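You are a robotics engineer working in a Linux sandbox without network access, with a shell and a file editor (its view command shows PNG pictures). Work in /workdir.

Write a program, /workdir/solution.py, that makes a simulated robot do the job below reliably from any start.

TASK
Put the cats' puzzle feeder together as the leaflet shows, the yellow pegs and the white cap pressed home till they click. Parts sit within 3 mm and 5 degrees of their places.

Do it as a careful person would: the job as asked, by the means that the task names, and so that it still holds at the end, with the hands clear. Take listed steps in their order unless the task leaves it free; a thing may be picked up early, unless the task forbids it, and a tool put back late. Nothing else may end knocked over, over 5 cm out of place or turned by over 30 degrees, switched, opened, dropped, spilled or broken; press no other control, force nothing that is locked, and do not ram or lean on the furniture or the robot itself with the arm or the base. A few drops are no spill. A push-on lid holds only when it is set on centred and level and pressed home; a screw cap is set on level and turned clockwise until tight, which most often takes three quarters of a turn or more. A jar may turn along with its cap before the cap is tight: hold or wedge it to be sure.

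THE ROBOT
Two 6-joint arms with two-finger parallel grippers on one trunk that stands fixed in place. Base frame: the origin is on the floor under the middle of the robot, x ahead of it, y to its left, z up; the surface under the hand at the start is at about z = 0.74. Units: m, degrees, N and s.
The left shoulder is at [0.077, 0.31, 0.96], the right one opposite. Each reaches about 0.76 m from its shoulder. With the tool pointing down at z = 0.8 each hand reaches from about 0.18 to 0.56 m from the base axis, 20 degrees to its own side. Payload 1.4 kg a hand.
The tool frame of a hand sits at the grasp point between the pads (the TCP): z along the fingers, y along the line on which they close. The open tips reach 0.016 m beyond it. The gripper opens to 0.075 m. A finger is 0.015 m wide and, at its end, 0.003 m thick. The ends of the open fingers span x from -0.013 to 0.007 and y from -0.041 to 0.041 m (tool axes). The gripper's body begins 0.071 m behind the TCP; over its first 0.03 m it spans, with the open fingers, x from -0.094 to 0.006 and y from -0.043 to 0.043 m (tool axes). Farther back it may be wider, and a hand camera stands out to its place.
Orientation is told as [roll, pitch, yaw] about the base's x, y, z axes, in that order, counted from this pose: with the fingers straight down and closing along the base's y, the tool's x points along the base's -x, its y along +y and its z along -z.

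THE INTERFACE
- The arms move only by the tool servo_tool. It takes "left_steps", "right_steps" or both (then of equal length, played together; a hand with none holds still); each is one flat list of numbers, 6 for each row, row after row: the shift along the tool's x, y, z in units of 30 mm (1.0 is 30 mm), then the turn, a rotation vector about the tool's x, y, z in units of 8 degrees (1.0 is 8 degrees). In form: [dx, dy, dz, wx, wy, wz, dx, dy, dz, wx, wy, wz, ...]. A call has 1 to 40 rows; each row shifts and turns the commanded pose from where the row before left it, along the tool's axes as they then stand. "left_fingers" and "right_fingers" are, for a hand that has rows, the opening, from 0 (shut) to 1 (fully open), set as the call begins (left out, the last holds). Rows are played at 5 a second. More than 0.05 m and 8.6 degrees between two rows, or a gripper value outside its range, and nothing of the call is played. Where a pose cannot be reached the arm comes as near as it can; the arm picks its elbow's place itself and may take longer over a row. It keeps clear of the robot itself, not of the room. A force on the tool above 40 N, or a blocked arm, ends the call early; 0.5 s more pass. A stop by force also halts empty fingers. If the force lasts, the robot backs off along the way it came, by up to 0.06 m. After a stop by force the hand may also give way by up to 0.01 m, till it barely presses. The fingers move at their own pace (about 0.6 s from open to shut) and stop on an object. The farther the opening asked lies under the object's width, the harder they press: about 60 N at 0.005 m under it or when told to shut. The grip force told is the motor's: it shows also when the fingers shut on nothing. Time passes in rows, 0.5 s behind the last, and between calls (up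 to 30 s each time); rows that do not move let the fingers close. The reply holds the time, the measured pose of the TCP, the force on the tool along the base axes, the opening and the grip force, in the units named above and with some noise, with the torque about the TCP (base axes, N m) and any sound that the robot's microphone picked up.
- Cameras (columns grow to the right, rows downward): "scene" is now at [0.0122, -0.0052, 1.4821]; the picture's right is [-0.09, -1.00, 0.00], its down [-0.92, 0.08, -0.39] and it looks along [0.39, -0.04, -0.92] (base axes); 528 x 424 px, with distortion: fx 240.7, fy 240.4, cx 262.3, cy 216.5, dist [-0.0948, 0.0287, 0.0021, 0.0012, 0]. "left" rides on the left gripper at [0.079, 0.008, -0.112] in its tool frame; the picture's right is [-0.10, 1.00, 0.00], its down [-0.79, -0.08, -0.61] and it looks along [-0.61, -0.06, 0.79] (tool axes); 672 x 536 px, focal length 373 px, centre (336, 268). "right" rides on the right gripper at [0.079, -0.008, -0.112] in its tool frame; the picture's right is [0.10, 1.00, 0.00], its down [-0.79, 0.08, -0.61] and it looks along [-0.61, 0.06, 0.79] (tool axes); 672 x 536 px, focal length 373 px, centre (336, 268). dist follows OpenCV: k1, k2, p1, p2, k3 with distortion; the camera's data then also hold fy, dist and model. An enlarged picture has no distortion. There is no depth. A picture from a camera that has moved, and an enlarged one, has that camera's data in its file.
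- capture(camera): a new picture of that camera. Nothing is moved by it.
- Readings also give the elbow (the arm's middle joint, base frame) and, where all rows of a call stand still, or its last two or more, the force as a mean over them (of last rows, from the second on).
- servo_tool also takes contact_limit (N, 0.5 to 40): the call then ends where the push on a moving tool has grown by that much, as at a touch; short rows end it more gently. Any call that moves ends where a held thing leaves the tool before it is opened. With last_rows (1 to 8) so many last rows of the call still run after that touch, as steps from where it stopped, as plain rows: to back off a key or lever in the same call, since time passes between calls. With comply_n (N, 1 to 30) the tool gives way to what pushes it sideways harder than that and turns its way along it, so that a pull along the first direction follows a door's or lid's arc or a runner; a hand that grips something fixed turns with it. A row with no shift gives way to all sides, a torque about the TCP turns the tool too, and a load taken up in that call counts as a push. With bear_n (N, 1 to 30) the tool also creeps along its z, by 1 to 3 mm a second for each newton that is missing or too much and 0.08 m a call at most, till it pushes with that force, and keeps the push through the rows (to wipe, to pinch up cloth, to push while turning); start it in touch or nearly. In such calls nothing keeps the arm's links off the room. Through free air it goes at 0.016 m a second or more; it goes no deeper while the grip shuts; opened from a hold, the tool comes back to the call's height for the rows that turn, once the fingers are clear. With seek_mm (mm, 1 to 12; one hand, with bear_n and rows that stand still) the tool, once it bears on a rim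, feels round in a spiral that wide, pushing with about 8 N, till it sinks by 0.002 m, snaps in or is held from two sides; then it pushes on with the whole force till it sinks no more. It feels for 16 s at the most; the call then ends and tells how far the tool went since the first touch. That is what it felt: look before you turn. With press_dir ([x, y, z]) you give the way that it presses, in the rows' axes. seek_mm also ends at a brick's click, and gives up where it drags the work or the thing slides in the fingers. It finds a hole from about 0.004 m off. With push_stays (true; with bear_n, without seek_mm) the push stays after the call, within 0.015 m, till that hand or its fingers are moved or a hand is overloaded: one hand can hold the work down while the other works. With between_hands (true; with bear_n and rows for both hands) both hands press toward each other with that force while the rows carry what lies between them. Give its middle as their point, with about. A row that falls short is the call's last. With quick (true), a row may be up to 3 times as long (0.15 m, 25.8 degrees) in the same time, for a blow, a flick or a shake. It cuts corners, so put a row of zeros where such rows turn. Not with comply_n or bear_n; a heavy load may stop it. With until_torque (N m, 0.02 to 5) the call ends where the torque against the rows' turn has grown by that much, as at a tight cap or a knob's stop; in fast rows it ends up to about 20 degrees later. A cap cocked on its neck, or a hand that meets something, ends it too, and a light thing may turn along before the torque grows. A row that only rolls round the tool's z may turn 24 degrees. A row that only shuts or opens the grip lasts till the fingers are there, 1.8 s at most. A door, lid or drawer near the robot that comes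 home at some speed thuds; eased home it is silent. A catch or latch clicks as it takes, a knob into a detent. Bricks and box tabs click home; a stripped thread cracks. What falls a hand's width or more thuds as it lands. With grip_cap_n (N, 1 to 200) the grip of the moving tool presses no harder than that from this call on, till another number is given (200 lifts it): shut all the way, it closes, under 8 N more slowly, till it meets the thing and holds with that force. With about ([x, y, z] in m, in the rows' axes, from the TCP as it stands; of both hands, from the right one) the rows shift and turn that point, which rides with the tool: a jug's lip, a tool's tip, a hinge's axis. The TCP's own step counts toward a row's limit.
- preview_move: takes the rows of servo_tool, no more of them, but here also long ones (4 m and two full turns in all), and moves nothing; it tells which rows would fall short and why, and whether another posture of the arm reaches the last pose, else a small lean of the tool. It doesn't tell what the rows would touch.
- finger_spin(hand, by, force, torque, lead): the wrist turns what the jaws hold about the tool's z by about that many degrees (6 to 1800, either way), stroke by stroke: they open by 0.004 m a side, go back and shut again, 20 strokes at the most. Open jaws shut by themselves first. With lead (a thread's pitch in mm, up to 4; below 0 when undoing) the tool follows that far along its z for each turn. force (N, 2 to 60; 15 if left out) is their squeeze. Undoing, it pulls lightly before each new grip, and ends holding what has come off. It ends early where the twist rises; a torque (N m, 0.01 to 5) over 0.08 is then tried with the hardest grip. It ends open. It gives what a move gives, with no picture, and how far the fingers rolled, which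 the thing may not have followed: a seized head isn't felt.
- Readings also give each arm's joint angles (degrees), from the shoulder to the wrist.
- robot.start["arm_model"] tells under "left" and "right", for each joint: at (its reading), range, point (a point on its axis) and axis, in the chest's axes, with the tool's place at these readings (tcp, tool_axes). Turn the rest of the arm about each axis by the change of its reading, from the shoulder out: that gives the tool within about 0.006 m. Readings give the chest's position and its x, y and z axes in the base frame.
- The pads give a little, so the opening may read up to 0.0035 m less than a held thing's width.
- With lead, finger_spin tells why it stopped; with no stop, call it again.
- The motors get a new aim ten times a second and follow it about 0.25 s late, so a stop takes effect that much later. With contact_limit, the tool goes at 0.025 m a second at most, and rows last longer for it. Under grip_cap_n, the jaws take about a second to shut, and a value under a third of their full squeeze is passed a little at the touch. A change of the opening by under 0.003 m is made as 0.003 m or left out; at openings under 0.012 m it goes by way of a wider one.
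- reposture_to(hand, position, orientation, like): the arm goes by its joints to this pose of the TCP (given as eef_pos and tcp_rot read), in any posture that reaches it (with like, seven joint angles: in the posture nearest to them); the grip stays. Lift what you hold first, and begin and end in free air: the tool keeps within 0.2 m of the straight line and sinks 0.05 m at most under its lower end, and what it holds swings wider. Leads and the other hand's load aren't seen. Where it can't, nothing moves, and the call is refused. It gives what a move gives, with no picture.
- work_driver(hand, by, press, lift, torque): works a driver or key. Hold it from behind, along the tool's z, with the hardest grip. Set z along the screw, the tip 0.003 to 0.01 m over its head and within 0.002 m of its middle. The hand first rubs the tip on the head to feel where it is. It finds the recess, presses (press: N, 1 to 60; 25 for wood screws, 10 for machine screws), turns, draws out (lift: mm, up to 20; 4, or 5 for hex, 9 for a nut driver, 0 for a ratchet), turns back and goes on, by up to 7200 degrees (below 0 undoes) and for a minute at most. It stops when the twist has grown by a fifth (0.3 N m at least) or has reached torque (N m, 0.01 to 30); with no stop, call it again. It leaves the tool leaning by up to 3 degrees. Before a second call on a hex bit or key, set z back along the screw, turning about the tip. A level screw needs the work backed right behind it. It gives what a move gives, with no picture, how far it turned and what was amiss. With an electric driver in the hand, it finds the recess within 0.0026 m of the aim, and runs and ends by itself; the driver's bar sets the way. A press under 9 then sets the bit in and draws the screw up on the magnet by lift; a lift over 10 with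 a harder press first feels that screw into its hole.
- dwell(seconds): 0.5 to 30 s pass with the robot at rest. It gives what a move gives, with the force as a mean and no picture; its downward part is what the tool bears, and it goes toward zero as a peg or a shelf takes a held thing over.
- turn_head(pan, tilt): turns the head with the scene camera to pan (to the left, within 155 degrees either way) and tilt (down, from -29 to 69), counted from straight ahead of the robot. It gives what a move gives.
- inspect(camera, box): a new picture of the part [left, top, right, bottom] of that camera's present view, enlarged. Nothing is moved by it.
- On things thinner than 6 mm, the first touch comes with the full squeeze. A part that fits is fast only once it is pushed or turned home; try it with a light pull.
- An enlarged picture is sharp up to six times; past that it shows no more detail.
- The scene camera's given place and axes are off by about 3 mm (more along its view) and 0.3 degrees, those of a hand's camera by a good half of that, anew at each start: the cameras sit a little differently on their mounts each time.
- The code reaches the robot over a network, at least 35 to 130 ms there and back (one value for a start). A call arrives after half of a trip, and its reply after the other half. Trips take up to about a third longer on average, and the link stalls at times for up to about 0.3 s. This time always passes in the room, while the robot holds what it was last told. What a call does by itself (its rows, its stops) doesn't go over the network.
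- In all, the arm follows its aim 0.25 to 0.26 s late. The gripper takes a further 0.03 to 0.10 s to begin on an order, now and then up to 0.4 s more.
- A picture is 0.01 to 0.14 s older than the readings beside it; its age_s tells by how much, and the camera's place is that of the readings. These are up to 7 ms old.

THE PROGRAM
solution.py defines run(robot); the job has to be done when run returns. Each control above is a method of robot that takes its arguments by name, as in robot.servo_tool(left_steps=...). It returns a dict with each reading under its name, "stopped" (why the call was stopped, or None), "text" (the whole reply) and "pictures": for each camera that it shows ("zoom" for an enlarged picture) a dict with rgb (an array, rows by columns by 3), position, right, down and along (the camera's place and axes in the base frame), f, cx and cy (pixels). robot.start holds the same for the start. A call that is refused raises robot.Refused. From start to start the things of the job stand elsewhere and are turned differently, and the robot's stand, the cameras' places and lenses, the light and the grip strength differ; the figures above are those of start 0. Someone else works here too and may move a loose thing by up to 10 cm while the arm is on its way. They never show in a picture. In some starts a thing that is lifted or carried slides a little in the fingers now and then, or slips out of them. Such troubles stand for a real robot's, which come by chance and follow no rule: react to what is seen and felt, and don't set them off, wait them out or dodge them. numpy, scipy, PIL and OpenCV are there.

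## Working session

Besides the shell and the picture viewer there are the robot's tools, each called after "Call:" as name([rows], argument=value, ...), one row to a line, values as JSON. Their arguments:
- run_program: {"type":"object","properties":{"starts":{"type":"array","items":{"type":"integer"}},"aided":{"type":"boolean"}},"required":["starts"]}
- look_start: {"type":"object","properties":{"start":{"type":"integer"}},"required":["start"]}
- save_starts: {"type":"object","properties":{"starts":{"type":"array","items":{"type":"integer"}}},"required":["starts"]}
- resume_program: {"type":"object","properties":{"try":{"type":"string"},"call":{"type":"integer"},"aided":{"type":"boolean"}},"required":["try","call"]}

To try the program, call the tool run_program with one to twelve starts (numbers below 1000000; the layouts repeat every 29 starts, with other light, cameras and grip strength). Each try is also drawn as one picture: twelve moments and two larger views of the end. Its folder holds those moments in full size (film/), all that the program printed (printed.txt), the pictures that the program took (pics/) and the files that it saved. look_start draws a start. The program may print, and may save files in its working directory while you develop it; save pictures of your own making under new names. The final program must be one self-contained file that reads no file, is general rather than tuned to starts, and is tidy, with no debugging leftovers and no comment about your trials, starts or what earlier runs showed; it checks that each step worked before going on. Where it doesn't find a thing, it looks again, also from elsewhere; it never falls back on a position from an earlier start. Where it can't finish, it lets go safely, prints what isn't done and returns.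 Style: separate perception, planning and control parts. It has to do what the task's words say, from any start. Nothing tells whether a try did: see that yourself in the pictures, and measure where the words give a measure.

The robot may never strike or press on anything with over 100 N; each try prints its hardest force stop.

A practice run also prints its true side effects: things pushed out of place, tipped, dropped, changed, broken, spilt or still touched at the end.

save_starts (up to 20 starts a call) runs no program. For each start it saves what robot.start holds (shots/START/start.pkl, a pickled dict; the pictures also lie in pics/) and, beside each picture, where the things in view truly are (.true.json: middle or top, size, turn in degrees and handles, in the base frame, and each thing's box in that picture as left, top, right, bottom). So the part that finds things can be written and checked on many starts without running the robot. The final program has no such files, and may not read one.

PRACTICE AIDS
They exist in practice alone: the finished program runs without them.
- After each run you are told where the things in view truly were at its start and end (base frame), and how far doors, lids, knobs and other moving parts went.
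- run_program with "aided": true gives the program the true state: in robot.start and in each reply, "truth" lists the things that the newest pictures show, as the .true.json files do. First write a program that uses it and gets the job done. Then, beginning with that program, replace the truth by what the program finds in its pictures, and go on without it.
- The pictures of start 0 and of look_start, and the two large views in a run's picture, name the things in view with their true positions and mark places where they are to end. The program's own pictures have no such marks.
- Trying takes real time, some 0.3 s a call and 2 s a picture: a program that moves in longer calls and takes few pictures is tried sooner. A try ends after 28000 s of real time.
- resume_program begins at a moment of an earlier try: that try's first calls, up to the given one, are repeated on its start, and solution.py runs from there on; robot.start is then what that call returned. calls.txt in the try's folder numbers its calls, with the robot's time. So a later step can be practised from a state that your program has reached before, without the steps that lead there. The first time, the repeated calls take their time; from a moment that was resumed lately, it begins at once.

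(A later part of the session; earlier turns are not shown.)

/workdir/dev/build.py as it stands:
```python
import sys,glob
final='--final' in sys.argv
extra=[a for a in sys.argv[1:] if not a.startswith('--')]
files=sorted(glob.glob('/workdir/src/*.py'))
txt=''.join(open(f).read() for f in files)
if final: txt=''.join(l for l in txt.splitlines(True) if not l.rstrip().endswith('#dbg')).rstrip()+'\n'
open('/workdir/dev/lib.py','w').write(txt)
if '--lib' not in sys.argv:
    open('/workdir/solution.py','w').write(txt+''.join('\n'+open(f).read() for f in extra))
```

Call:
run_program(starts=[2149,2154,2159,2166])

```text
start 2149: the program ran to its end; ended at 214 s after 190 calls; force stops 0; side effects: none; picture: runs/051_start2149/film.png
truly, at the start (base frame, m): puzzle board middle [0.434, 0.001, 0.773], turned -66.0 degrees; treat cup middle [0.457, 0.268, 0.764], turned -33.0 degrees; cup lid middle [0.349, 0.322, 0.754], turned 110.0 degrees; treat cup middle [0.53, 0.285, 0.764], turned -90.0 degrees; cup lid middle [0.501, 0.362, 0.76], turned 71.0 degrees; treat cup middle [0.613, 0.285, 0.764], turned -90.0 degrees; cup lid middle [0.6, 0.411, 0.759], turned 24.0 degrees; paw tunnel middle [0.614, -0.417, 0.773], turned -82.0 degrees; paddle spinner middle [0.485, -0.405, 0.76], turned -172.0 degrees; puzzle peg middle [0.388, -0.25, 0.747], turned -156.0 degrees; puzzle peg middle [0.5, -0.283, 0.777], turned 0.0 degrees; puzzle peg middle [0.558, -0.392, 0.753], turned 153.0 degrees; puzzle peg middle [0.579, -0.308, 0.753], turned 80.0 degrees; axle cap middle [0.283, -0.367, 0.749], turned 23.0 degrees; spinner board middle [0.53, -0.335, 0.75], turned -90.0 degrees; cup board middle [0.53, 0.325, 0.743], turned -90.0 degrees
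truly, at the end (base frame, m): puzzle board middle [0.412, 0.015, 0.773], turned -52.0 degrees; treat cup middle [0.454, 0.049, 0.77], turned -58.0 degrees; cup lid middle [0.349, 0.322, 0.754], turned 110.0 degrees; treat cup middle [0.4, 0.119, 0.77], turned -120.0 degrees; cup lid middle [0.501, 0.362, 0.76], turned 71.0 degrees; treat cup middle [0.512, -0.022, 0.77], turned -147.0 degrees; cup lid middle [0.6, 0.411, 0.759], turned 24.0 degrees; paw tunnel middle [0.614, -0.417, 0.773], turned -82.0 degrees; paddle spinner middle [0.485, -0.405, 0.76], turned -172.0 degrees; puzzle peg middle [0.388, -0.25, 0.747], turned -156.0 degrees; puzzle peg middle [0.5, -0.283, 0.777], turned 0.0 degrees; puzzle peg middle [0.558, -0.392, 0.753], turned 153.0 degrees; puzzle peg middle [0.579, -0.308, 0.753], turned 80.0 degrees; axle cap middle [0.283, -0.367, 0.749], turned 23.0 degrees
Not seated: 3 x lid, 1 x tunnel, 4 x peg, 1 x spinner, 1 x cap

start 2154: the program ran to its end; ended at 229 s after 211 calls; force stops 0; side effects: none; picture: runs/051_start2154/film.png
truly, at the start (base frame, m): puzzle board middle [0.448, -0.028, 0.773], turned -64.0 degrees; treat cup middle [0.455, 0.322, 0.764], turned -72.0 degrees; cup lid middle [0.329, 0.362, 0.754], turned -18.0 degrees; treat cup middle [0.471, 0.472, 0.758], turned 55.0 degrees; cup lid middle [0.54, 0.336, 0.76], turned -75.0 degrees; treat cup middle [0.618, 0.328, 0.764], turned 154.0 degrees; cup lid middle [0.626, 0.42, 0.758], turned 166.0 degrees; paw tunnel middle [0.61, -0.37, 0.777], turned -90.0 degrees; paddle spinner middle [0.518, -0.382, 0.76], turned 20.0 degrees; puzzle peg middle [0.446, -0.332, 0.753], turned 126.0 degrees; puzzle peg middle [0.625, -0.204,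 0.748], turned -102.0 degrees; puzzle peg middle [0.575, -0.314, 0.753], turned -110.0 degrees; puzzle peg middle [0.581, -0.223, 0.748], turned -116.0 degrees; axle cap middle [0.435, -0.37, 0.755], turned 0.0 degrees; spinner board middle [0.53, -0.335, 0.75], turned -90.0 degrees; cup board middle [0.53, 0.325, 0.743], turned -90.0 degrees
truly, at the end (base frame, m): puzzle board middle [0.43, 0.026, 0.773], turned -45.0 degrees; treat cup middle [0.406, 0.13, 0.77], turned -106.0 degrees; cup lid middle [0.329, 0.362, 0.754], turned -18.0 degrees; treat cup middle [0.468, 0.065, 0.77], turned 10.0 degrees; cup lid middle [0.54, 0.336, 0.76], turned -75.0 degrees; treat cup middle [0.532, 0.002, 0.77], turned 126.0 degrees; cup lid middle [0.626, 0.42, 0.758], turned 166.0 degrees; paw tunnel middle [0.61, -0.37, 0.777], turned -90.0 degrees; paddle spinner middle [0.518, -0.382, 0.76], turned 20.0 degrees; puzzle peg middle [0.446, -0.332, 0.753], turned 126.0 degrees; puzzle peg middle [0.625, -0.204, 0.748], turned -102.0 degrees; puzzle peg middle [0.575, -0.314, 0.753], turned -110.0 degrees; puzzle peg middle [0.581, -0.223, 0.748], turned -116.0 degrees; axle cap middle [0.435, -0.37, 0.755], turned 0.0 degrees
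Not seated: 3 x lid, 1 x tunnel, 4 x peg, 1 x spinner, 1 x cap

start 2159: the program ran to its end; ended at 225 s after 194 calls; force stops 0; side effects: none; picture: runs/051_start2159/film.png
truly, at the start (base frame, m): puzzle board middle [0.434, 0.07, 0.773], turned -19.0 degrees; treat cup middle [0.39, 0.264, 0.758], turned -81.0 degrees; cup lid middle [0.273, 0.347, 0.754], turned 131.0 degrees; treat cup middle [0.541, 0.355, 0.764], turned 27.0 degrees; cup lid middle [0.541, 0.451, 0.76], turned -120.0 degrees; treat cup middle [0.613, 0.335, 0.764], turned -90.0 degrees; cup lid middle [0.613, 0.417, 0.76], turned -90.0 degrees; paw tunnel middle [0.617, -0.395, 0.767], turned 163.0 degrees; paddle spinner middle [0.522, -0.286, 0.76], turned -114.0 degrees; puzzle peg middle [0.442, -0.287, 0.753], turned 38.0 degrees; puzzle peg middle [0.671, -0.263, 0.747], turned 2.0 degrees; puzzle peg middle [0.586, -0.208, 0.753], turned -89.0 degrees; puzzle peg middle [0.448, -0.357, 0.753], turned -64.0 degrees; axle cap middle [0.435, -0.32, 0.755], turned 0.0 degrees; cup board middle [0.53, 0.375, 0.743], turned -90.0 degrees; spinner board middle [0.53, -0.285, 0.75], turned -90.0 degrees
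truly, at the end (base frame, m): puzzle board middle [0.423, 0.018, 0.773], turned -24.0 degrees; treat cup middle [0.444, 0.069, 0.77], turned -107.0 degrees; cup lid middle [0.273, 0.347, 0.754], turned 131.0 degrees; treat cup middle [0.526, 0.033, 0.77], turned -8.0 degrees; cup lid middle [0.541, 0.451, 0.76], turned -119.0 degrees; treat cup middle [0.362, 0.105, 0.77], turned -140.0 degrees; cup lid middle [0.613, 0.417, 0.76], turned -90.0 degrees; paw tunnel middle [0.617, -0.395, 0.767], turned 163.0 degrees; paddle spinner middle [0.522, -0.286, 0.76], turned -114.0 degrees; puzzle peg middle [0.442, -0.287, 0.753], turned 38.0 degrees; puzzle peg middle [0.671, -0.263, 0.747], turned 2.0 degrees; puzzle peg middle [0.586, -0.208, 0.753], turned -89.0 degrees; puzzle peg middle [0.448, -0.357, 0.753], turned -64.0 degrees; axle cap middle [0.435, -0.32, 0.755], turned 0.0 degrees
Setback: the left hand doesn't see the board where it was
Not seated: 3 x lid, 1 x tunnel, 4 x peg, 1 x spinner, 1 x cap

start 2166: the program ran to its end; ended at 268 s after 265 calls; force stops 0; side effects: none; picture: runs/051_start2166/film.png
truly, at the start (base frame, m): puzzle board middle [0.446, 0.077, 0.773], turned 84.0 degrees; treat cup middle [0.271, 0.275, 0.758], turned -101.0 degrees; cup lid middle [0.434, 0.464, 0.759], turned -109.0 degrees; treat cup middle [0.53, 0.335, 0.764], turned -90.0 degrees; cup lid middle [0.536, 0.518, 0.754], turned 41.0 degrees; treat cup middle [0.613, 0.335, 0.764], turned -90.0 degrees; cup lid middle [0.629, 0.404, 0.76], turned -177.0 degrees; paw tunnel middle [0.61, -0.32, 0.777], turned -90.0 degrees; paddle spinner middle [0.515, -0.32, 0.76], turned -45.0 degrees; puzzle peg middle [0.368, -0.23, 0.747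], turned 130.0 degrees; puzzle peg middle [0.549, -0.18, 0.747], turned 64.0 degrees; puzzle peg middle [0.499, -0.177, 0.747], turned -98.0 degrees; puzzle peg middle [0.644, -0.269, 0.753], turned -109.0 degrees; axle cap middle [0.431, -0.303, 0.755], turned 46.0 degrees; spinner board middle [0.53, -0.285, 0.75], turned -90.0 degrees; cup board middle [0.53, 0.375, 0.743], turned -90.0 degrees
truly, at the end (base frame, m): puzzle board middle [0.346, 0.004, 0.773], turned 112.0 degrees; treat cup middle [0.294, -0.016, 0.77], turned -106.0 degrees; cup lid middle [0.434, 0.464, 0.759], turned -109.0 degrees; treat cup middle [0.328, -0.099, 0.77], turned -147.0 degrees; cup lid middle [0.536, 0.518, 0.754], turned 41.0 degrees; treat cup middle [0.262, 0.069, 0.77], turned 180.0 degrees; cup lid middle [0.629, 0.404, 0.76], turned -177.0 degrees; paw tunnel middle [0.61, -0.32, 0.777], turned -90.0 degrees; paddle spinner middle [0.515, -0.32, 0.76], turned -45.0 degrees; puzzle peg middle [0.368, -0.23, 0.747], turned 130.0 degrees; puzzle peg middle [0.549, -0.18, 0.747], turned 64.0 degrees; puzzle peg middle [0.499, -0.177, 0.747], turned -98.0 degrees; puzzle peg middle [0.644, -0.269, 0.753], turned -109.0 degrees; axle cap middle [0.431, -0.303, 0.755], turned 46.0 degrees
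Not seated: 3 x lid, 1 x tunnel, 4 x peg, 1 x spinner, 1 x cap
```

```bash
cd /workdir && grep -E "BIAS|landed|slid" runs/051_*/log.txt | cut -c1-200 | head -80
```

```text
runs/051_start2149/log.txt:76 BIAS [-1.4 2.3 0.0]
runs/051_start2149/log.txt:88 landed cup foot-entry [-0.2 0.8 -4.1] miss [-1.2 6.7 0.0] tilt 0.75
runs/051_start2149/log.txt:93   slid [0.3 -0.3 -12.9]
runs/051_start2149/log.txt:116 BIAS [-1.3 -2.4 0.0]
runs/051_start2149/log.txt:128 landed cup foot-entry [-1.0 -0.5 -12.4] miss [-8.8 5.1 0.0] tilt 0.60
runs/051_start2149/log.txt:132   slid [-1.2 -0.0 -13.7]
runs/051_start2149/log.txt:156 BIAS [2.7 0.0 0.0]
runs/051_start2149/log.txt:167 landed cup foot-entry [0.8 0.5 -4.0] miss [-1.7 2.3 0.0] tilt 0.17
runs/051_start2149/log.txt:171   slid [-0.0 1.0 -3.3]
runs/051_start2149/log.txt:176   slid [-0.5 0.3 -13.2]
runs/051_start2154/log.txt:74 BIAS [-1.4 2.3 0.0]
runs/051_start2154/log.txt:89 landed cup foot-entry [-0.3 1.0 -11.0] miss [-17.8 3.9 0.0] tilt 0.58
runs/051_start2154/log.txt:93   slid [-0.5 1.0 -12.5]
runs/051_start2154/log.txt:116 BIAS [-1.3 -2.4 0.0]
runs/051_start2154/log.txt:129 landed cup foot-entry [-0.2 -1.0 -12.8] miss [-9.6 3.3 0.0] tilt 0.61
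runs/051_start2154/log.txt:133   slid [-1.0 -0.2 -12.0]
runs/051_start2154/log.txt:183 BIAS [2.7 0.0 0.0]
runs/051_start2154/log.txt:194 landed cup foot-entry [0.7 0.6 -13.4] miss [-8.3 5.9 0.0] tilt 0.68
runs/051_start2154/log.txt:198   slid [-0.7 1.1 -12.9]
runs/051_start2159/log.txt:88 BIAS [-1.4 2.3 0.0]
runs/051_start2159/log.txt:100 landed cup foot-entry [-1.0 0.8 -13.7] miss [-12.0 9.3 0.0] tilt 0.34
runs/051_start2159/log.txt:104   slid [-1.4 1.0 -13.6]
runs/051_start2159/log.txt:127 BIAS [-1.3 -2.4 0.0]
runs/051_start2159/log.txt:138 landed cup foot-entry [0.0 -1.2 -14.0] miss [-7.8 6.0 0.0] tilt 0.42
runs/051_start2159/log.txt:142   slid [-1.0 -0.2 -13.1]
runs/051_start2159/log.txt:165 BIAS [2.7 0.0 0.0]
runs/051_start2159/log.txt:177 landed cup foot-entry [1.1 0.1 -13.8] miss [-8.5 10.3 0.0] tilt 0.60
runs/051_start2159/log.txt:181   slid [-0.9 1.3 -13.3]
runs/051_start2166/log.txt:78 BIAS [-1.4 2.3 0.0]
runs/051_start2166/log.txt:92 landed cup foot-entry [0.5 0.5 -14.4] miss [-5.6 10.1 0.0] tilt 0.36
runs/051_start2166/log.txt:97   slid [0.3 0.8 -11.8]
runs/051_start2166/log.txt:124 BIAS [-1.3 -2.4 0.0]
runs/051_start2166/log.txt:140 landed cup foot-entry [-0.7 -3.5 -0.4] miss [-0.9 -3.3 0.0] tilt 0.32
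runs/051_start2166/log.txt:156 landed cup foot-entry [0.6 -1.1 -14.4] miss [-3.4 5.8 0.0] tilt 0.21
runs/051_start2166/log.txt:161   slid [-0.5 0.3 -12.9]
runs/051_start2166/log.txt:214 BIAS [2.7 0.0 0.0]
runs/051_start2166/log.txt:230 landed cup foot-entry [3.9 -1.4 -0.5] miss [3.8 -1.0 0.0] tilt 0.26
runs/051_start2166/log.txt:246 landed cup foot-entry [0.8 -0.6 -14.4] miss [-2.7 10.2 0.0] tilt 0.11
runs/051_start2166/log.txt:251   slid [-0.2 0.7 -13.7]
```

```bash
cd /workdir && wc -l src/*.py && diff -r src src_bak_050
```

```text
   121 src/a_geometry.py
   109 src/b_robot.py
   184 src/c_things.py
   345 src/d_vision.py
   478 src/e_finding.py
   208 src/f_hands.py
   648 src/g_planning.py
   715 src/h_control.py
  2808 total
diff -r src/h_control.py src_bak_050/h_control.py
390c390
<         self.board, self.least_depth = self.scene.board, min(self.kind.depth - 0.0035, 0.014)
---
>         self.board = self.scene.board
443,455d442
<     def slide_home(self):
<         """Presses down a part that has a loose fit. If it catches on the rim, it is nudged toward the middle."""
<         arm = self.arm
<         for _ in range(3):
<             arm.press(8, 4 + int(self.kind.depth / 0.003))
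<             arm.ease()
<             self.measure(0.5)
<             log('  slid', self.arm.load.foot - self.goal.entry)  #dbg
<             if not 0.003 < self.depth < self.least_depth:
<                 break
<             arm.shift(0.0025 * unit((self.goal.entry - arm.load.foot) * (1, 1, 0)) + 0.001 * Z, 0.002)
<         return self.depth > self.least_depth
< 
460c447,450
<             return self.slide_home()
---
>             arm.press(8, 4 + int(self.kind.depth / 0.003))
>             arm.ease()
>             self.measure(0.5)
>             return self.depth > min(self.kind.depth - 0.0035, 0.014)
```

```bash
cd /workdir && cp -r src src_bak_051 && python3 dev/build.py dev/dbg.py && grep -c BIAS solution.py; wc -l solution.py; cat dev/sm.sh
```

```text
0
2895 solution.py
#!/bin/bash
# summary of a run: dev/sm.sh 034
for d in /workdir/runs/$1_start*; do echo "=== ${d##*start}: $(tail -1 $d/printed.txt | cut -c1-100)"; grep -E "SETBACK|Traceback|HEMMED" $d/log.txt | cut -c1-130 | awk '{k=$0; sub(/^[0-9]+ /,"",k); if(k!=p) print "   " $0; p=k}' | head -14; done
```

Call:
run_program(starts=[2900,2902,2905,2907,2910,2912,2915,2917,2920,2922,2925,2927])

```text
start 2900: the program ran to its end; ended at 843 s after 800 calls; force stops 0; side effects: none; picture: runs/052_start2900/film.png
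truly, at the start (base frame, m): puzzle board middle [0.49, -0.049, 0.773], turned -135.0 degrees; treat cup middle [0.461, 0.209, 0.764], turned -170.0 degrees; cup lid middle [0.286, 0.275, 0.754], turned -71.0 degrees; treat cup middle [0.443, 0.411, 0.758], turned 97.0 degrees; cup lid middle [0.53, 0.317, 0.76], turned -90.0 degrees; treat cup middle [0.561, 0.416, 0.758], turned 158.0 degrees; paw tunnel middle [0.61, -0.42, 0.777], turned -90.0 degrees; paddle spinner middle [0.48, -0.457, 0.76], turned -135.0 degrees; puzzle peg middle [0.348, -0.347, 0.747], turned -165.0 degrees; puzzle peg middle [0.662, -0.327, 0.752], turned -74.0 degrees; puzzle peg middle [0.555, -0.393, 0.754], turned 95.0 degrees; puzzle peg middle [0.66, -0.359, 0.753], turned 56.0 degrees; axle cap middle [0.363, -0.426, 0.749], turned -146.0 degrees; cup board middle [0.53, 0.275, 0.743], turned -90.0 degrees; spinner board middle [0.53, -0.385, 0.75], turned -90.0 degrees
truly, at the end (base frame, m): puzzle board middle [0.373, -0.032, 0.773], turned -177.0 degrees; treat cup middle [0.286, -0.09, 0.77], turned 143.0 degrees; cup lid middle [0.287, -0.091, 0.795], turned -111.0 degrees; treat cup middle [0.376, -0.088, 0.77], turned 32.0 degrees; cup lid middle [0.377, -0.087, 0.795], turned -114.0 degrees; treat cup middle [0.465, -0.084, 0.77], turned 123.0 degrees; cup lid middle [0.465, -0.085, 0.795], turned -123.0 degrees; paw tunnel middle [0.471, 0.02, 0.784], turned 2.0 degrees; paddle spinner middle [0.273, 0.009, 0.78], turned -42.0 degrees; puzzle peg middle [0.4, -0.009, 0.783], turned -112.0 degrees; puzzle peg middle [0.346, 0.041, 0.783], turned 87.0 degrees; puzzle peg middle [0.348, -0.011, 0.783], turned -42.0 degrees; puzzle peg middle [0.398, 0.043, 0.783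], turned -163.0 degrees; axle cap middle [0.273, 0.009, 0.805], turned -24.0 degrees
The feeder is put together.

start 2902: the program ran to its end; ended at 860 s after 799 calls; force stops 0; side effects: none; picture: runs/052_start2902/film.png
truly, at the start (base frame, m): puzzle board middle [0.551, 0.035, 0.773], turned 73.0 degrees; treat cup middle [0.331, 0.28, 0.758], turned -66.0 degrees; cup lid middle [0.426, 0.378, 0.76], turned 105.0 degrees; treat cup middle [0.53, 0.335, 0.764], turned -90.0 degrees; cup lid middle [0.589, 0.405, 0.76], turned -78.0 degrees; treat cup middle [0.458, 0.509, 0.758], turned 139.0 degrees; cup lid middle [0.632, 0.522, 0.754], turned -5.0 degrees; paw tunnel middle [0.593, -0.275, 0.777], turned -7.0 degrees; paddle spinner middle [0.509, -0.365, 0.76], turned 0.0 degrees; puzzle peg middle [0.369, -0.261, 0.747], turned 127.0 degrees; puzzle peg middle [0.487, -0.259, 0.753], turned 105.0 degrees; puzzle peg middle [0.508, -0.205, 0.753], turned -91.0 degrees; puzzle peg middle [0.498, -0.295, 0.753], turned -26.0 degrees; axle cap middle [0.349, -0.331, 0.749], turned -70.0 degrees; spinner board middle [0.53, -0.285, 0.75], turned -90.0 degrees; cup board middle [0.53, 0.375, 0.743], turned -90.0 degrees
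truly, at the end (base frame, m): puzzle board middle [0.356, 0.0, 0.773], turned 111.0 degrees; treat cup middle [0.304, -0.02, 0.77], turned -119.0 degrees; cup lid middle [0.338, -0.103, 0.795], turned 27.0 degrees; treat cup middle [0.272, 0.065, 0.77], turned -171.0 degrees; cup lid middle [0.304, -0.02, 0.795], turned 174.0 degrees; treat cup middle [0.337, -0.103, 0.77], turned 41.0 degrees; cup lid middle [0.271, 0.065, 0.795], turned -142.0 degrees; paw tunnel middle [0.436, -0.077, 0.784], turned -69.0 degrees; paddle spinner middle [0.365, 0.109, 0.78], turned 66.0 degrees; puzzle peg middle [0.435, 0.0, 0.783], turned 26.0 degrees; puzzle peg middle [0.368, 0.03, 0.783], turned 146.0 degrees; puzzle peg middle [0.417, 0.049, 0.783], turned -123.0 degrees; puzzle peg middle [0.387, -0.018, 0.783], turned 145.0 degrees; axle cap middle [0.364, 0.108, 0.805], turned -82.0 degrees
Setback: the peg slipped out
The feeder is put together.

start 2905: the program ran to its end; ended at 913 s after 821 calls; force stops 0; side effects: none; picture: runs/052_start2905/film.png
truly, at the start (base frame, m): puzzle board middle [0.536, 0.019, 0.773], turned -99.0 degrees; treat cup middle [0.32, 0.299, 0.758], turned 16.0 degrees; cup lid middle [0.329, 0.385, 0.754], turned -2.0 degrees; treat cup middle [0.525, 0.517, 0.758], turned 157.0 degrees; treat cup middle [0.613, 0.335, 0.764], turned -90.0 degrees; cup lid middle [0.624, 0.508, 0.754], turned -123.0 degrees; paw tunnel middle [0.648, -0.384, 0.767], turned -174.0 degrees; paddle spinner middle [0.515, -0.32, 0.76], turned -45.0 degrees; puzzle peg middle [0.382, -0.211, 0.749], turned -87.0 degrees; puzzle peg middle [0.585, -0.209, 0.753], turned -86.0 degrees; puzzle peg middle [0.526, -0.16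, 0.748], turned -75.0 degrees; puzzle peg middle [0.394, -0.354, 0.751], turned -128.0 degrees; axle cap middle [0.292, -0.307, 0.749], turned -160.0 degrees; cup board middle [0.53, 0.375, 0.743], turned -90.0 degrees; spinner board middle [0.53, -0.285, 0.75], turned -90.0 degrees
truly, at the end (base frame, m): puzzle board middle [0.361, -0.017, 0.773], turned 178.0 degrees; treat cup middle [0.27, -0.071, 0.77], turned -51.0 degrees; cup lid middle [0.36, -0.073, 0.795], turned -75.0 degrees; treat cup middle [0.36, -0.073, 0.77], turned 77.0 degrees; cup lid middle [0.451, -0.075, 0.795], turned 102.0 degrees; treat cup middle [0.451, -0.075, 0.77], turned -141.0 degrees; cup lid middle [0.271, -0.072, 0.795], turned 65.0 degrees; paw tunnel middle [0.463, 0.027, 0.784], turned 178.0 degrees; paddle spinner middle [0.264, 0.031, 0.78], turned 43.0 degrees; puzzle peg middle [0.391, 0.056, 0.783], turned -27.0 degrees; puzzle peg middle [0.339, 0.057, 0.783], turned -85.0 degrees; puzzle peg middle [0.39, 0.004, 0.783], turned 13.0 degrees; puzzle peg middle [0.337, 0.005, 0.783], turned -23.0 degrees; axle cap middle [0.264, 0.031, 0.805], turned -39.0 degrees
The feeder is put together.

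start 2907: the program ran to its end; ended at 785 s after 749 calls; force stops 0; side effects: none; picture: runs/052_start2907/film.png
truly, at the start (base frame, m): puzzle board middle [0.445, -0.057, 0.773], turned 98.0 degrees; treat cup middle [0.464, 0.19, 0.763], turned 66.0 degrees; cup lid middle [0.311, 0.385, 0.754], turned -152.0 degrees; treat cup middle [0.468, 0.3, 0.764], turned 86.0 degrees; cup lid middle [0.585, 0.401, 0.754], turned -103.0 degrees; treat cup middle [0.617, 0.249, 0.764], turned 159.0 degrees; cup lid middle [0.506, 0.424, 0.754], turned 106.0 degrees; paw tunnel middle [0.62, -0.424, 0.777], turned -86.0 degrees; paddle spinner middle [0.526, -0.431, 0.76], turned -41.0 degrees; puzzle peg middle [0.34, -0.381, 0.747], turned 137.0 degrees; puzzle peg middle [0.505, -0.345, 0.777], turned 4.0 degrees; puzzle peg middle [0.658, -0.487, 0.747], turned -88.0 degrees; puzzle peg middle [0.641, -0.364, 0.753], turned 98.0 degrees; axle cap middle [0.394, -0.407, 0.749], turned -132.0 degrees; spinner board middle [0.538, -0.395, 0.75], turned -86.0 degrees; cup board middle [0.53, 0.275, 0.743], turned -90.0 degrees
truly, at the end (base frame, m): puzzle board middle [0.376, -0.026, 0.773], turned 121.0 degrees; treat cup middle [0.283, 0.023, 0.77], turned 40.0 degrees; cup lid middle [0.283, 0.024, 0.795], turned 121.0 degrees; treat cup middle [0.374, -0.132, 0.77], turned 33.0 degrees; cup lid middle [0.373, -0.132, 0.795], turned -161.0 degrees; treat cup middle [0.329, -0.055, 0.77], turned 33.0 degrees; cup lid middle [0.328, -0.054, 0.795], turned 36.0 degrees; paw tunnel middle [0.467, -0.087, 0.784], turned -59.0 degrees; paddle spinner middle [0.364, 0.082, 0.78], turned -14.0 degrees; puzzle peg middle [0.409,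 -0.039, 0.783], turned -24.0 degrees; puzzle peg middle [0.453, -0.012, 0.783], turned 40.0 degrees; puzzle peg middle [0.427, 0.033, 0.783], turned -65.0 degrees; puzzle peg middle [0.382, 0.006, 0.783], turned -144.0 degrees; axle cap middle [0.365, 0.082, 0.805], turned -67.0 degrees
The feeder is put together.

start 2910: the program ran to its end; ended at 1172 s after 948 calls; force stops 0; side effects: none; picture: runs/052_start2910/film.png
truly, at the start (base frame, m): puzzle board middle [0.481, -0.133, 0.773], turned 161.0 degrees; treat cup middle [0.474, 0.162, 0.764], turned -100.0 degrees; cup lid middle [0.35, 0.215, 0.754], turned -43.0 degrees; treat cup middle [0.58, 0.185, 0.764], turned -90.0 degrees; cup lid middle [0.539, 0.358, 0.754], turned -31.0 degrees; treat cup middle [0.663, 0.185, 0.764], turned -90.0 degrees; cup lid middle [0.574, 0.265, 0.76], turned -7.0 degrees; paw tunnel middle [0.705, -0.561, 0.768], turned -153.0 degrees; paddle spinner middle [0.565, -0.47, 0.76], turned -45.0 degrees; puzzle peg middle [0.416, -0.387, 0.747], turned -154.0 degrees; puzzle peg middle [0.722, -0.365, 0.747], turned 6.0 degrees; axle cap middle [0.417, -0.477, 0.749], turned -139.0 degrees; spinner board middle [0.58, -0.435, 0.75], turned -90.0 degrees; cup board middle [0.58, 0.225, 0.743], turned -90.0 degrees
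truly, at the end (base frame, m): puzzle board middle [0.378, -0.05, 0.773], turned 108.0 degrees; treat cup middle [0.354, -0.152, 0.77], turned -109.0 degrees; cup lid middle [0.326, -0.065, 0.795], turned -77.0 degrees; treat cup middle [0.327, -0.066, 0.77], turned -115.0 degrees; cup lid middle [0.299, 0.02, 0.795], turned -83.0 degrees; treat cup middle [0.3, 0.019, 0.77], turned 148.0 degrees; cup lid middle [0.353, -0.151, 0.795], turned -40.0 degrees; paw tunnel middle [0.454, -0.13, 0.784], turned 107.0 degrees; paddle spinner middle [0.393, 0.057, 0.78], turned -27.0 degrees; puzzle peg middle [0.457, -0.054, 0.783], turned -103.0 degrees; puzzle peg middle [0.441, -0.005, 0.783], turned 143.0 degrees; puzzle peg middle [0.408, -0.07, 0.783], turned -61.0 degrees; puzzle peg middle [0.392, -0.021, 0.783], turned -137.0 degrees; axle cap middle [0.393, 0.057, 0.805], turned 111.0 degrees
Setback: the peg slipped out
The feeder is put together.

start 2912: the program ran to its end; ended at 914 s after 887 calls; force stops 0; side effects: none; picture: runs/052_start2912/film.png
truly, at the start (base frame, m): puzzle board middle [0.437, -0.086, 0.773], turned -172.0 degrees; treat cup middle [0.46, 0.262, 0.764], turned 177.0 degrees; cup lid middle [0.334, 0.253, 0.754], turned -114.0 degrees; treat cup middle [0.576, 0.229, 0.764], turned -80.0 degrees; cup lid middle [0.483, 0.407, 0.754], turned -159.0 degrees; treat cup middle [0.605, 0.415, 0.758], turned 55.0 degrees; cup lid middle [0.56, 0.318, 0.76], turned 105.0 degrees; paw tunnel middle [0.563, -0.406, 0.773], turned -86.0 degrees; paddle spinner middle [0.454, -0.469, 0.76], turned 108.0 degrees; puzzle peg middle [0.436, -0.374, 0.753], turned -150.0 degrees; puzzle peg middle [0.563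, -0.258, 0.747], turned 72.0 degrees; puzzle peg middle [0.685, -0.332, 0.747], turned -13.0 degrees; puzzle peg middle [0.54, -0.518, 0.748], turned 58.0 degrees; axle cap middle [0.345, -0.423, 0.749], turned 86.0 degrees; spinner board middle [0.531, -0.385, 0.75], turned -93.0 degrees; cup board middle [0.53, 0.275, 0.743], turned -90.0 degrees
truly, at the end (base frame, m): puzzle board middle [0.358, -0.042, 0.773], turned 179.0 degrees; treat cup middle [0.357, -0.096, 0.77], turned 111.0 degrees; cup lid middle [0.447, -0.097, 0.795], turned 141.0 degrees; treat cup middle [0.268, -0.096, 0.77], turned -157.0 degrees; cup lid middle [0.357, -0.095, 0.795], turned 128.0 degrees; treat cup middle [0.448, -0.098, 0.77], turned -36.0 degrees; cup lid middle [0.268, -0.096, 0.795], turned 43.0 degrees; paw tunnel middle [0.459, 0.006, 0.784], turned -1.0 degrees; paddle spinner middle [0.26, 0.005, 0.78], turned 135.0 degrees; puzzle peg middle [0.387, 0.032, 0.783], turned -85.0 degrees; puzzle peg middle [0.386, -0.02, 0.783], turned -155.0 degrees; puzzle peg middle [0.335, 0.032, 0.783], turned 165.0 degrees; puzzle peg middle [0.334, -0.02, 0.783], turned -122.0 degrees; axle cap middle [0.26, 0.005, 0.805], turned -170.0 degrees
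Setback: the left hand doesn't see the lid where it was
The feeder is put together.

start 2915: the program ran to its end; ended at 1337 s after 1329 calls; force stops 0; side effects: none; picture: runs/052_start2915/film.png
truly, at the start (base frame, m): puzzle board middle [0.501, -0.063, 0.773], turned -150.0 degrees; treat cup middle [0.478, 0.17, 0.764], turned 100.0 degrees; cup lid middle [0.326, 0.282, 0.754], turned 180.0 degrees; treat cup middle [0.525, 0.364, 0.758], turned 84.0 degrees; cup lid middle [0.589, 0.223, 0.76], turned -87.0 degrees; treat cup middle [0.628, 0.362, 0.758], turned -110.0 degrees; cup lid middle [0.566, 0.289, 0.76], turned 8.0 degrees; paw tunnel middle [0.678, -0.423, 0.777], turned -49.0 degrees; paddle spinner middle [0.576, -0.483, 0.76], turned 102.0 degrees; puzzle peg middle [0.407, -0.353, 0.747], turned 165.0 degrees; puzzle peg middle [0.482, -0.531, 0.753], turned 13.0 degrees; puzzle peg middle [0.602, -0.39, 0.777], turned 2.0 degrees; puzzle peg middle [0.725, -0.501, 0.748], turned -17.0 degrees; axle cap middle [0.37, -0.471, 0.749], turned 133.0 degrees; spinner board middle [0.573, -0.443, 0.75], turned -88.0 degrees; cup board middle [0.58, 0.225, 0.743], turned -90.0 degrees
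truly, at the end (base frame, m): puzzle board middle [0.389, -0.028, 0.773], turned -178.0 degrees; treat cup middle [0.301, -0.086, 0.77], turned 62.0 degrees; cup lid middle [0.3, -0.086, 0.795], turned 132.0 degrees; treat cup middle [0.392, -0.082, 0.77], turned 63.0 degrees; cup lid middle [0.481, -0.081, 0.795], turned -126.0 degrees; treat cup middle [0.482, -0.081, 0.77], turned -176.0 degrees; cup lid middle [0.391, -0.082, 0.795], turned -8.0 degrees; paw tunnel middle [0.488, 0.022, 0.784], turned 2.0 degrees; paddle spinner middle [0.573, -0.483, 0.76], turned 101.0 degrees; puzzle peg middle [0.365, -0.007, 0.783], turned -63.0 degrees; puzzle peg middle [0.415, 0.047, 0.783], turned -23.0 degrees; puzzle peg middle [0.417, -0.005, 0.783], turned 53.0 degrees; puzzle peg middle [0.776, -0.517, 0.748], turned -21.0 degrees; axle cap middle [0.37, -0.471, 0.749], turned 133.0 degrees
Setback: the right arm was stopped: stopped in row 21 (right hand): the held thing left the tool; the commanded pose is now the measured one
Setback: the right fingers shut to 0.0000 m instead of 0.0155 m
Setback: no peg is to be seen
Setback: no peg is to be seen
Setback: no peg is to be seen
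Setback: no peg is to be seen
Setback: no peg is to be seen
Setback: no peg is to be seen
Setback: no peg is to be seen
Setback: no peg is to be seen
Setback: no peg is to be seen
Setback: no peg is to be seen
Not seated: 1 x peg, 1 x spinner, 1 x cap

start 2917: the program ran to its end; ended at 806 s after 761 calls; force stops 0; side effects: none; picture: runs/052_start2917/film.png
truly, at the start (base frame, m): puzzle board middle [0.466, -0.01, 0.773], turned 36.0 degrees; treat cup middle [0.396, 0.277, 0.762], turned 135.0 degrees; cup lid middle [0.39, 0.431, 0.754], turned 12.0 degrees; treat cup middle [0.469, 0.301, 0.764], turned 85.0 degrees; treat cup middle [0.516, 0.417, 0.762], turned 67.0 degrees; cup lid middle [0.594, 0.472, 0.754], turned 99.0 degrees; paw tunnel middle [0.665, -0.391, 0.77], turned -74.0 degrees; paddle spinner middle [0.515, -0.37, 0.76], turned -45.0 degrees; puzzle peg middle [0.335, -0.308, 0.747], turned 141.0 degrees; puzzle peg middle [0.687, -0.295, 0.747], turned -6.0 degrees; puzzle peg middle [0.537, -0.234, 0.747], turned 79.0 degrees; puzzle peg middle [0.62, -0.283, 0.777], turned 0.0 degrees; axle cap middle [0.301, -0.367, 0.749], turned -138.0 degrees; cup board middle [0.53, 0.325, 0.743], turned -90.0 degrees; spinner board middle [0.53, -0.335, 0.75], turned -90.0 degrees
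truly, at the end (base frame, m): puzzle board middle [0.333, -0.026, 0.773], turned 85.0 degrees; treat cup middle [0.278, -0.022, 0.77], turned 77.0 degrees; cup lid middle [0.27, -0.112, 0.795], turned -69.0 degrees; treat cup middle [0.27, -0.112, 0.77], turned 23.0 degrees; cup lid middle [0.285, 0.068, 0.795], turned 150.0 degrees; treat cup middle [0.286, 0.068, 0.77], turned -79.0 degrees; cup lid middle [0.277, -0.022, 0.795], turned 17.0 degrees; paw tunnel middle [0.372, -0.131, 0.784], turned -95.0 degrees; paddle spinner middle [0.388, 0.067, 0.78], turned 40.0 degrees; puzzle peg middle [0.409, -0.009, 0.783], turned -64.0 degrees; puzzle peg middle [0.358, -0.004, 0.783], turned 129.0 degrees; puzzle peg middle [0.353, -0.056, 0.783], turned -100.0 degrees; puzzle peg middle [0.405, -0.061, 0.783], turned -2.0 degrees; axle cap middle [0.388, 0.067, 0.805], turned -87.0 degrees
The feeder is put together.

start 2920: the program ran to its end; ended at 779 s after 775 calls; force stops 0; side effects: none; picture: runs/052_start2920/film.png
truly, at the start (base frame, m): puzzle board middle [0.446, 0.077, 0.773], turned 84.0 degrees; treat cup middle [0.271, 0.275, 0.758], turned -101.0 degrees; cup lid middle [0.434, 0.464, 0.759], turned -109.0 degrees; treat cup middle [0.53, 0.335, 0.764], turned -90.0 degrees; cup lid middle [0.536, 0.518, 0.754], turned 41.0 degrees; treat cup middle [0.613, 0.335, 0.764], turned -90.0 degrees; cup lid middle [0.629, 0.404, 0.76], turned -177.0 degrees; paw tunnel middle [0.61, -0.32, 0.777], turned -90.0 degrees; paddle spinner middle [0.515, -0.32, 0.76], turned -45.0 degrees; puzzle peg middle [0.368, -0.23, 0.747], turned 130.0 degrees; puzzle peg middle [0.549, -0.18, 0.747], turned 65.0 degrees; puzzle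 peg middle [0.499, -0.177, 0.747], turned -98.0 degrees; puzzle peg middle [0.644, -0.269, 0.753], turned -109.0 degrees; axle cap middle [0.431, -0.303, 0.755], turned 46.0 degrees; spinner board middle [0.53, -0.285, 0.75], turned -90.0 degrees; cup board middle [0.53, 0.375, 0.743], turned -90.0 degrees
truly, at the end (base frame, m): puzzle board middle [0.351, 0.018, 0.773], turned 112.0 degrees; treat cup middle [0.301, -0.003, 0.77], turned -85.0 degrees; cup lid middle [0.301, -0.001, 0.795], turned 122.0 degrees; treat cup middle [0.334, -0.086, 0.77], turned -138.0 degrees; cup lid middle [0.334, -0.086, 0.795], turned -49.0 degrees; treat cup middle [0.268, 0.081, 0.77], turned 127.0 degrees; cup lid middle [0.267, 0.082, 0.795], turned 44.0 degrees; paw tunnel middle [0.432, -0.058, 0.784], turned -68.0 degrees; paddle spinner middle [0.358, 0.126, 0.78], turned -24.0 degrees; puzzle peg middle [0.43, 0.019, 0.783], turned -93.0 degrees; puzzle peg middle [0.363, 0.048, 0.783], turned -30.0 degrees; puzzle peg middle [0.382, 0.0, 0.783], turned 87.0 degrees; puzzle peg middle [0.411, 0.067, 0.783], turned -6.0 degrees; axle cap middle [0.358, 0.126, 0.805], turned 164.0 degrees
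Setback: the left hand doesn't see the lid where it was
The feeder is put together.

start 2922: the program ran to its end; ended at 760 s after 753 calls; force stops 0; side effects: none; picture: runs/052_start2922/film.png
truly, at the start (base frame, m): puzzle board middle [0.504, 0.099, 0.773], turned 5.0 degrees; treat cup middle [0.31, 0.27, 0.758], turned -97.0 degrees; cup lid middle [0.3, 0.454, 0.754], turned -162.0 degrees; treat cup middle [0.53, 0.335, 0.764], turned -90.0 degrees; cup lid middle [0.617, 0.505, 0.754], turned 110.0 degrees; cup lid middle [0.491, 0.522, 0.754], turned 118.0 degrees; paw tunnel middle [0.632, -0.387, 0.767], turned -175.0 degrees; paddle spinner middle [0.43, -0.337, 0.76], turned 97.0 degrees; puzzle peg middle [0.343, -0.238, 0.747], turned -109.0 degrees; puzzle peg middle [0.598, -0.266, 0.753], turned -72.0 degrees; puzzle peg middle [0.685, -0.27, 0.747], turned 156.0 degrees; puzzle peg middle [0.556, -0.208, 0.753], turned -104.0 degrees; axle cap middle [0.27, -0.301, 0.749], turned -17.0 degrees; cup board middle [0.53, 0.375, 0.743], turned -90.0 degrees; spinner board middle [0.525, -0.283, 0.75], turned -92.0 degrees
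truly, at the end (base frame, m): puzzle board middle [0.409, 0.029, 0.773], turned -28.0 degrees; treat cup middle [0.433, 0.077, 0.77], turned -87.0 degrees; cup lid middle [0.433, 0.077, 0.795], turned 115.0 degrees; treat cup middle [0.513, 0.035, 0.77], turned -116.0 degrees; cup lid middle [0.355, 0.121, 0.795], turned 122.0 degrees; treat cup middle [0.355, 0.12, 0.77], turned 165.0 degrees; cup lid middle [0.512, 0.036, 0.795], turned 80.0 degrees; paw tunnel middle [0.298, 0.033, 0.784], turned -29.0 degrees; paddle spinner middle [0.473, -0.058, 0.78], turned 107.0 degrees; puzzle peg middle [0.395, -0.048, 0.783], turned -53.0 degrees; puzzle peg middle [0.373, 0.023, 0.783], turned -53.0 degrees; puzzle peg middle [0.349, -0.024, 0.783], turned 176.0 degrees; puzzle peg middle [0.419, -0.002, 0.783], turned 125.0 degrees; axle cap middle [0.474, -0.058, 0.805], turned -64.0 degrees
The feeder is put together.

start 2925: the program ran to its end; ended at 1123 s after 1030 calls; force stops 0; side effects: none; picture: runs/052_start2925/film.png
truly, at the start (base frame, m): puzzle board middle [0.493, 0.032, 0.773], turned 144.0 degrees; treat cup middle [0.36, 0.282, 0.758], turned 132.0 degrees; cup lid middle [0.372, 0.405, 0.754], turned 148.0 degrees; treat cup middle [0.516, 0.312, 0.764], turned 120.0 degrees; cup lid middle [0.545, 0.473, 0.754], turned 61.0 degrees; treat cup middle [0.663, 0.285, 0.764], turned -90.0 degrees; cup lid middle [0.624, 0.472, 0.754], turned 74.0 degrees; paw tunnel middle [0.66, -0.37, 0.777], turned -90.0 degrees; paddle spinner middle [0.55, -0.415, 0.76], turned -93.0 degrees; puzzle peg middle [0.397, -0.263, 0.747], turned 140.0 degrees; puzzle peg middle [0.724, -0.39, 0.748], turned -19.0 degrees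; puzzle peg middle [0.678, -0.322, 0.754], turned -113.0 degrees; puzzle peg middle [0.483, -0.416, 0.753], turned 139.0 degrees; axle cap middle [0.485, -0.37, 0.755], turned 0.0 degrees; cup board middle [0.58, 0.325, 0.743], turned -90.0 degrees; spinner board middle [0.58, -0.335, 0.75], turned -90.0 degrees
truly, at the end (base frame, m): puzzle board middle [0.392, -0.012, 0.773], turned 113.0 degrees; treat cup middle [0.341, -0.033, 0.77], turned 88.0 degrees; cup lid middle [0.341, -0.033, 0.795], turned 73.0 degrees; treat cup middle [0.377, -0.117, 0.77], turned 66.0 degrees; cup lid middle [0.376, -0.117, 0.795], turned -14.0 degrees; treat cup middle [0.306, 0.048, 0.77], turned 164.0 degrees; cup lid middle [0.306, 0.047, 0.795], turned -22.0 degrees; paw tunnel middle [0.475, -0.086, 0.784], turned -67.0 degrees; paddle spinner middle [0.396, 0.096, 0.78], turned 68.0 degrees; puzzle peg middle [0.471, -0.009, 0.783], turned -42.0 degrees; puzzle peg middle [0.451, 0.039, 0.783], turned -31.0 degrees; puzzle peg middle [0.403, 0.018, 0.783], turned 8.0 degrees; puzzle peg middle [0.423, -0.03, 0.783], turned -33.0 degrees; axle cap middle [0.396, 0.096, 0.805], turned 130.0 degrees
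Setback: the right hand doesn't see the board where it was
Setback: the right hand doesn't see the spinner where it was
Setback: the right hand doesn't see the spinner where it was
Setback: the right hand doesn't see the spinner where it was
Setback: the right hand doesn't see the spinner where it was
Setback: the right hand doesn't see the spinner where it was
Setback: the right hand doesn't see the spinner where it was
Setback: the right hand doesn't see the spinner where it was
Setback: the right hand doesn't see the board where it was
The feeder is put together.

start 2927: the program ran to its end; ended at 926 s after 830 calls; force stops 0; side effects: none; picture: runs/052_start2927/film.png
truly, at the start (base frame, m): puzzle board middle [0.534, 0.077, 0.773], turned 98.0 degrees; treat cup middle [0.314, 0.262, 0.758], turned 37.0 degrees; cup lid middle [0.417, 0.462, 0.759], turned -34.0 degrees; treat cup middle [0.532, 0.399, 0.764], turned -75.0 degrees; cup lid middle [0.588, 0.495, 0.754], turned 14.0 degrees; cup lid middle [0.51, 0.52, 0.754], turned -175.0 degrees; paw tunnel middle [0.564, -0.174, 0.767], turned -172.0 degrees; paddle spinner middle [0.515, -0.32, 0.76], turned -45.0 degrees; puzzle peg middle [0.364, -0.267, 0.748], turned 75.0 degrees; puzzle peg middle [0.6, -0.267, 0.753], turned -114.0 degrees; puzzle peg middle [0.663, -0.194, 0.748], turned -174.0 degrees; puzzle peg middle [0.666, -0.247, 0.751], turned 67.0 degrees; axle cap middle [0.298, -0.297, 0.749], turned -120.0 degrees; spinner board middle [0.53, -0.285, 0.75], turned -90.0 degrees; cup board middle [0.53, 0.375, 0.743], turned -90.0 degrees
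truly, at the end (base frame, m): puzzle board middle [0.368, 0.004, 0.773], turned 113.0 degrees; treat cup middle [0.318, -0.018, 0.77], turned 11.0 degrees; cup lid middle [0.282, 0.065, 0.795], turned 158.0 degrees; treat cup middle [0.353, -0.102, 0.77], turned -138.0 degrees; cup lid middle [0.318, -0.017, 0.795], turned -90.0 degrees; treat cup middle [0.282, 0.065, 0.77], turned -159.0 degrees; cup lid middle [0.353, -0.102, 0.795], turned 86.0 degrees; paw tunnel middle [0.452, -0.07, 0.784], turned -66.0 degrees; paddle spinner middle [0.373, 0.112, 0.78], turned -22.0 degrees; puzzle peg middle [0.447, 0.007, 0.783], turned -61.0 degrees; puzzle peg middle [0.379, 0.034, 0.783], turned -151.0 degrees; puzzle peg middle [0.4, -0.014, 0.783], turned 167.0 degrees; puzzle peg middle [0.427, 0.055, 0.784], turned -17.0 degrees; axle cap middle [0.372, 0.112, 0.805], turned -85.0 degrees
The feeder is put together.
```

```bash
cd /workdir && grep -n "SETBACK" runs/052_start2915/log.txt | head -5; awk '$1>=760 && $1<=1010' runs/052_start2915/log.txt | cut -c1-170 | tail -90
```

```text
18:54 SETBACK the right arm was stopped: stopped in row 21 (right hand): the held thing left the tool; the commanded pose is now the measured one
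417:655 SETBACK the right fingers shut to 0.0000 m instead of 0.0155 m
423:724 SETBACK no peg is to be seen
427:787 SETBACK no peg is to be seen
431:850 SETBACK no peg is to be seen
787 SETBACK no peg is to be seen
797 SURVEY real 1345 cpu 159 sim 859 [388.7 -30.6] -178.37 seated 10 loose 2 trays 4
807 SURVEY real 1355 cpu 163 sim 864 [389.3 -30.5] -178.40 seated 10 loose 2 trays 4
817 SURVEY real 1365 cpu 166 sim 870 [388.2 -30.2] -178.40 seated 10 loose 2 trays 4
850 SETBACK no peg is to be seen
860 SURVEY real 1412 cpu 172 sim 917 [388.6 -30.5] -178.37 seated 10 loose 2 trays 4
870 SURVEY real 1421 cpu 176 sim 922 [389.2 -30.5] -178.39 seated 10 loose 2 trays 4
880 SURVEY real 1432 cpu 180 sim 928 [388.2 -30.2] -178.38 seated 10 loose 2 trays 4
914 SETBACK no peg is to be seen
924 SURVEY real 1478 cpu 187 sim 975 [388.6 -30.5] -178.39 seated 10 loose 2 trays 4
934 SURVEY real 1488 cpu 190 sim 980 [389.2 -30.4] -178.40 seated 10 loose 2 trays 4
944 SURVEY real 1497 cpu 194 sim 986 [388.2 -30.1] -178.37 seated 10 loose 2 trays 4
979 SETBACK no peg is to be seen
989 SURVEY real 1538 cpu 200 sim 1033 [388.6 -30.6] -178.37 seated 10 loose 2 trays 4
999 SURVEY real 1547 cpu 204 sim 1038 [389.3 -30.5] -178.39 seated 10 loose 2 trays 4
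1009 SURVEY real 1562 cpu 208 sim 1043 [388.2 -30.2] -178.37 seated 10 loose 2 trays 4
```

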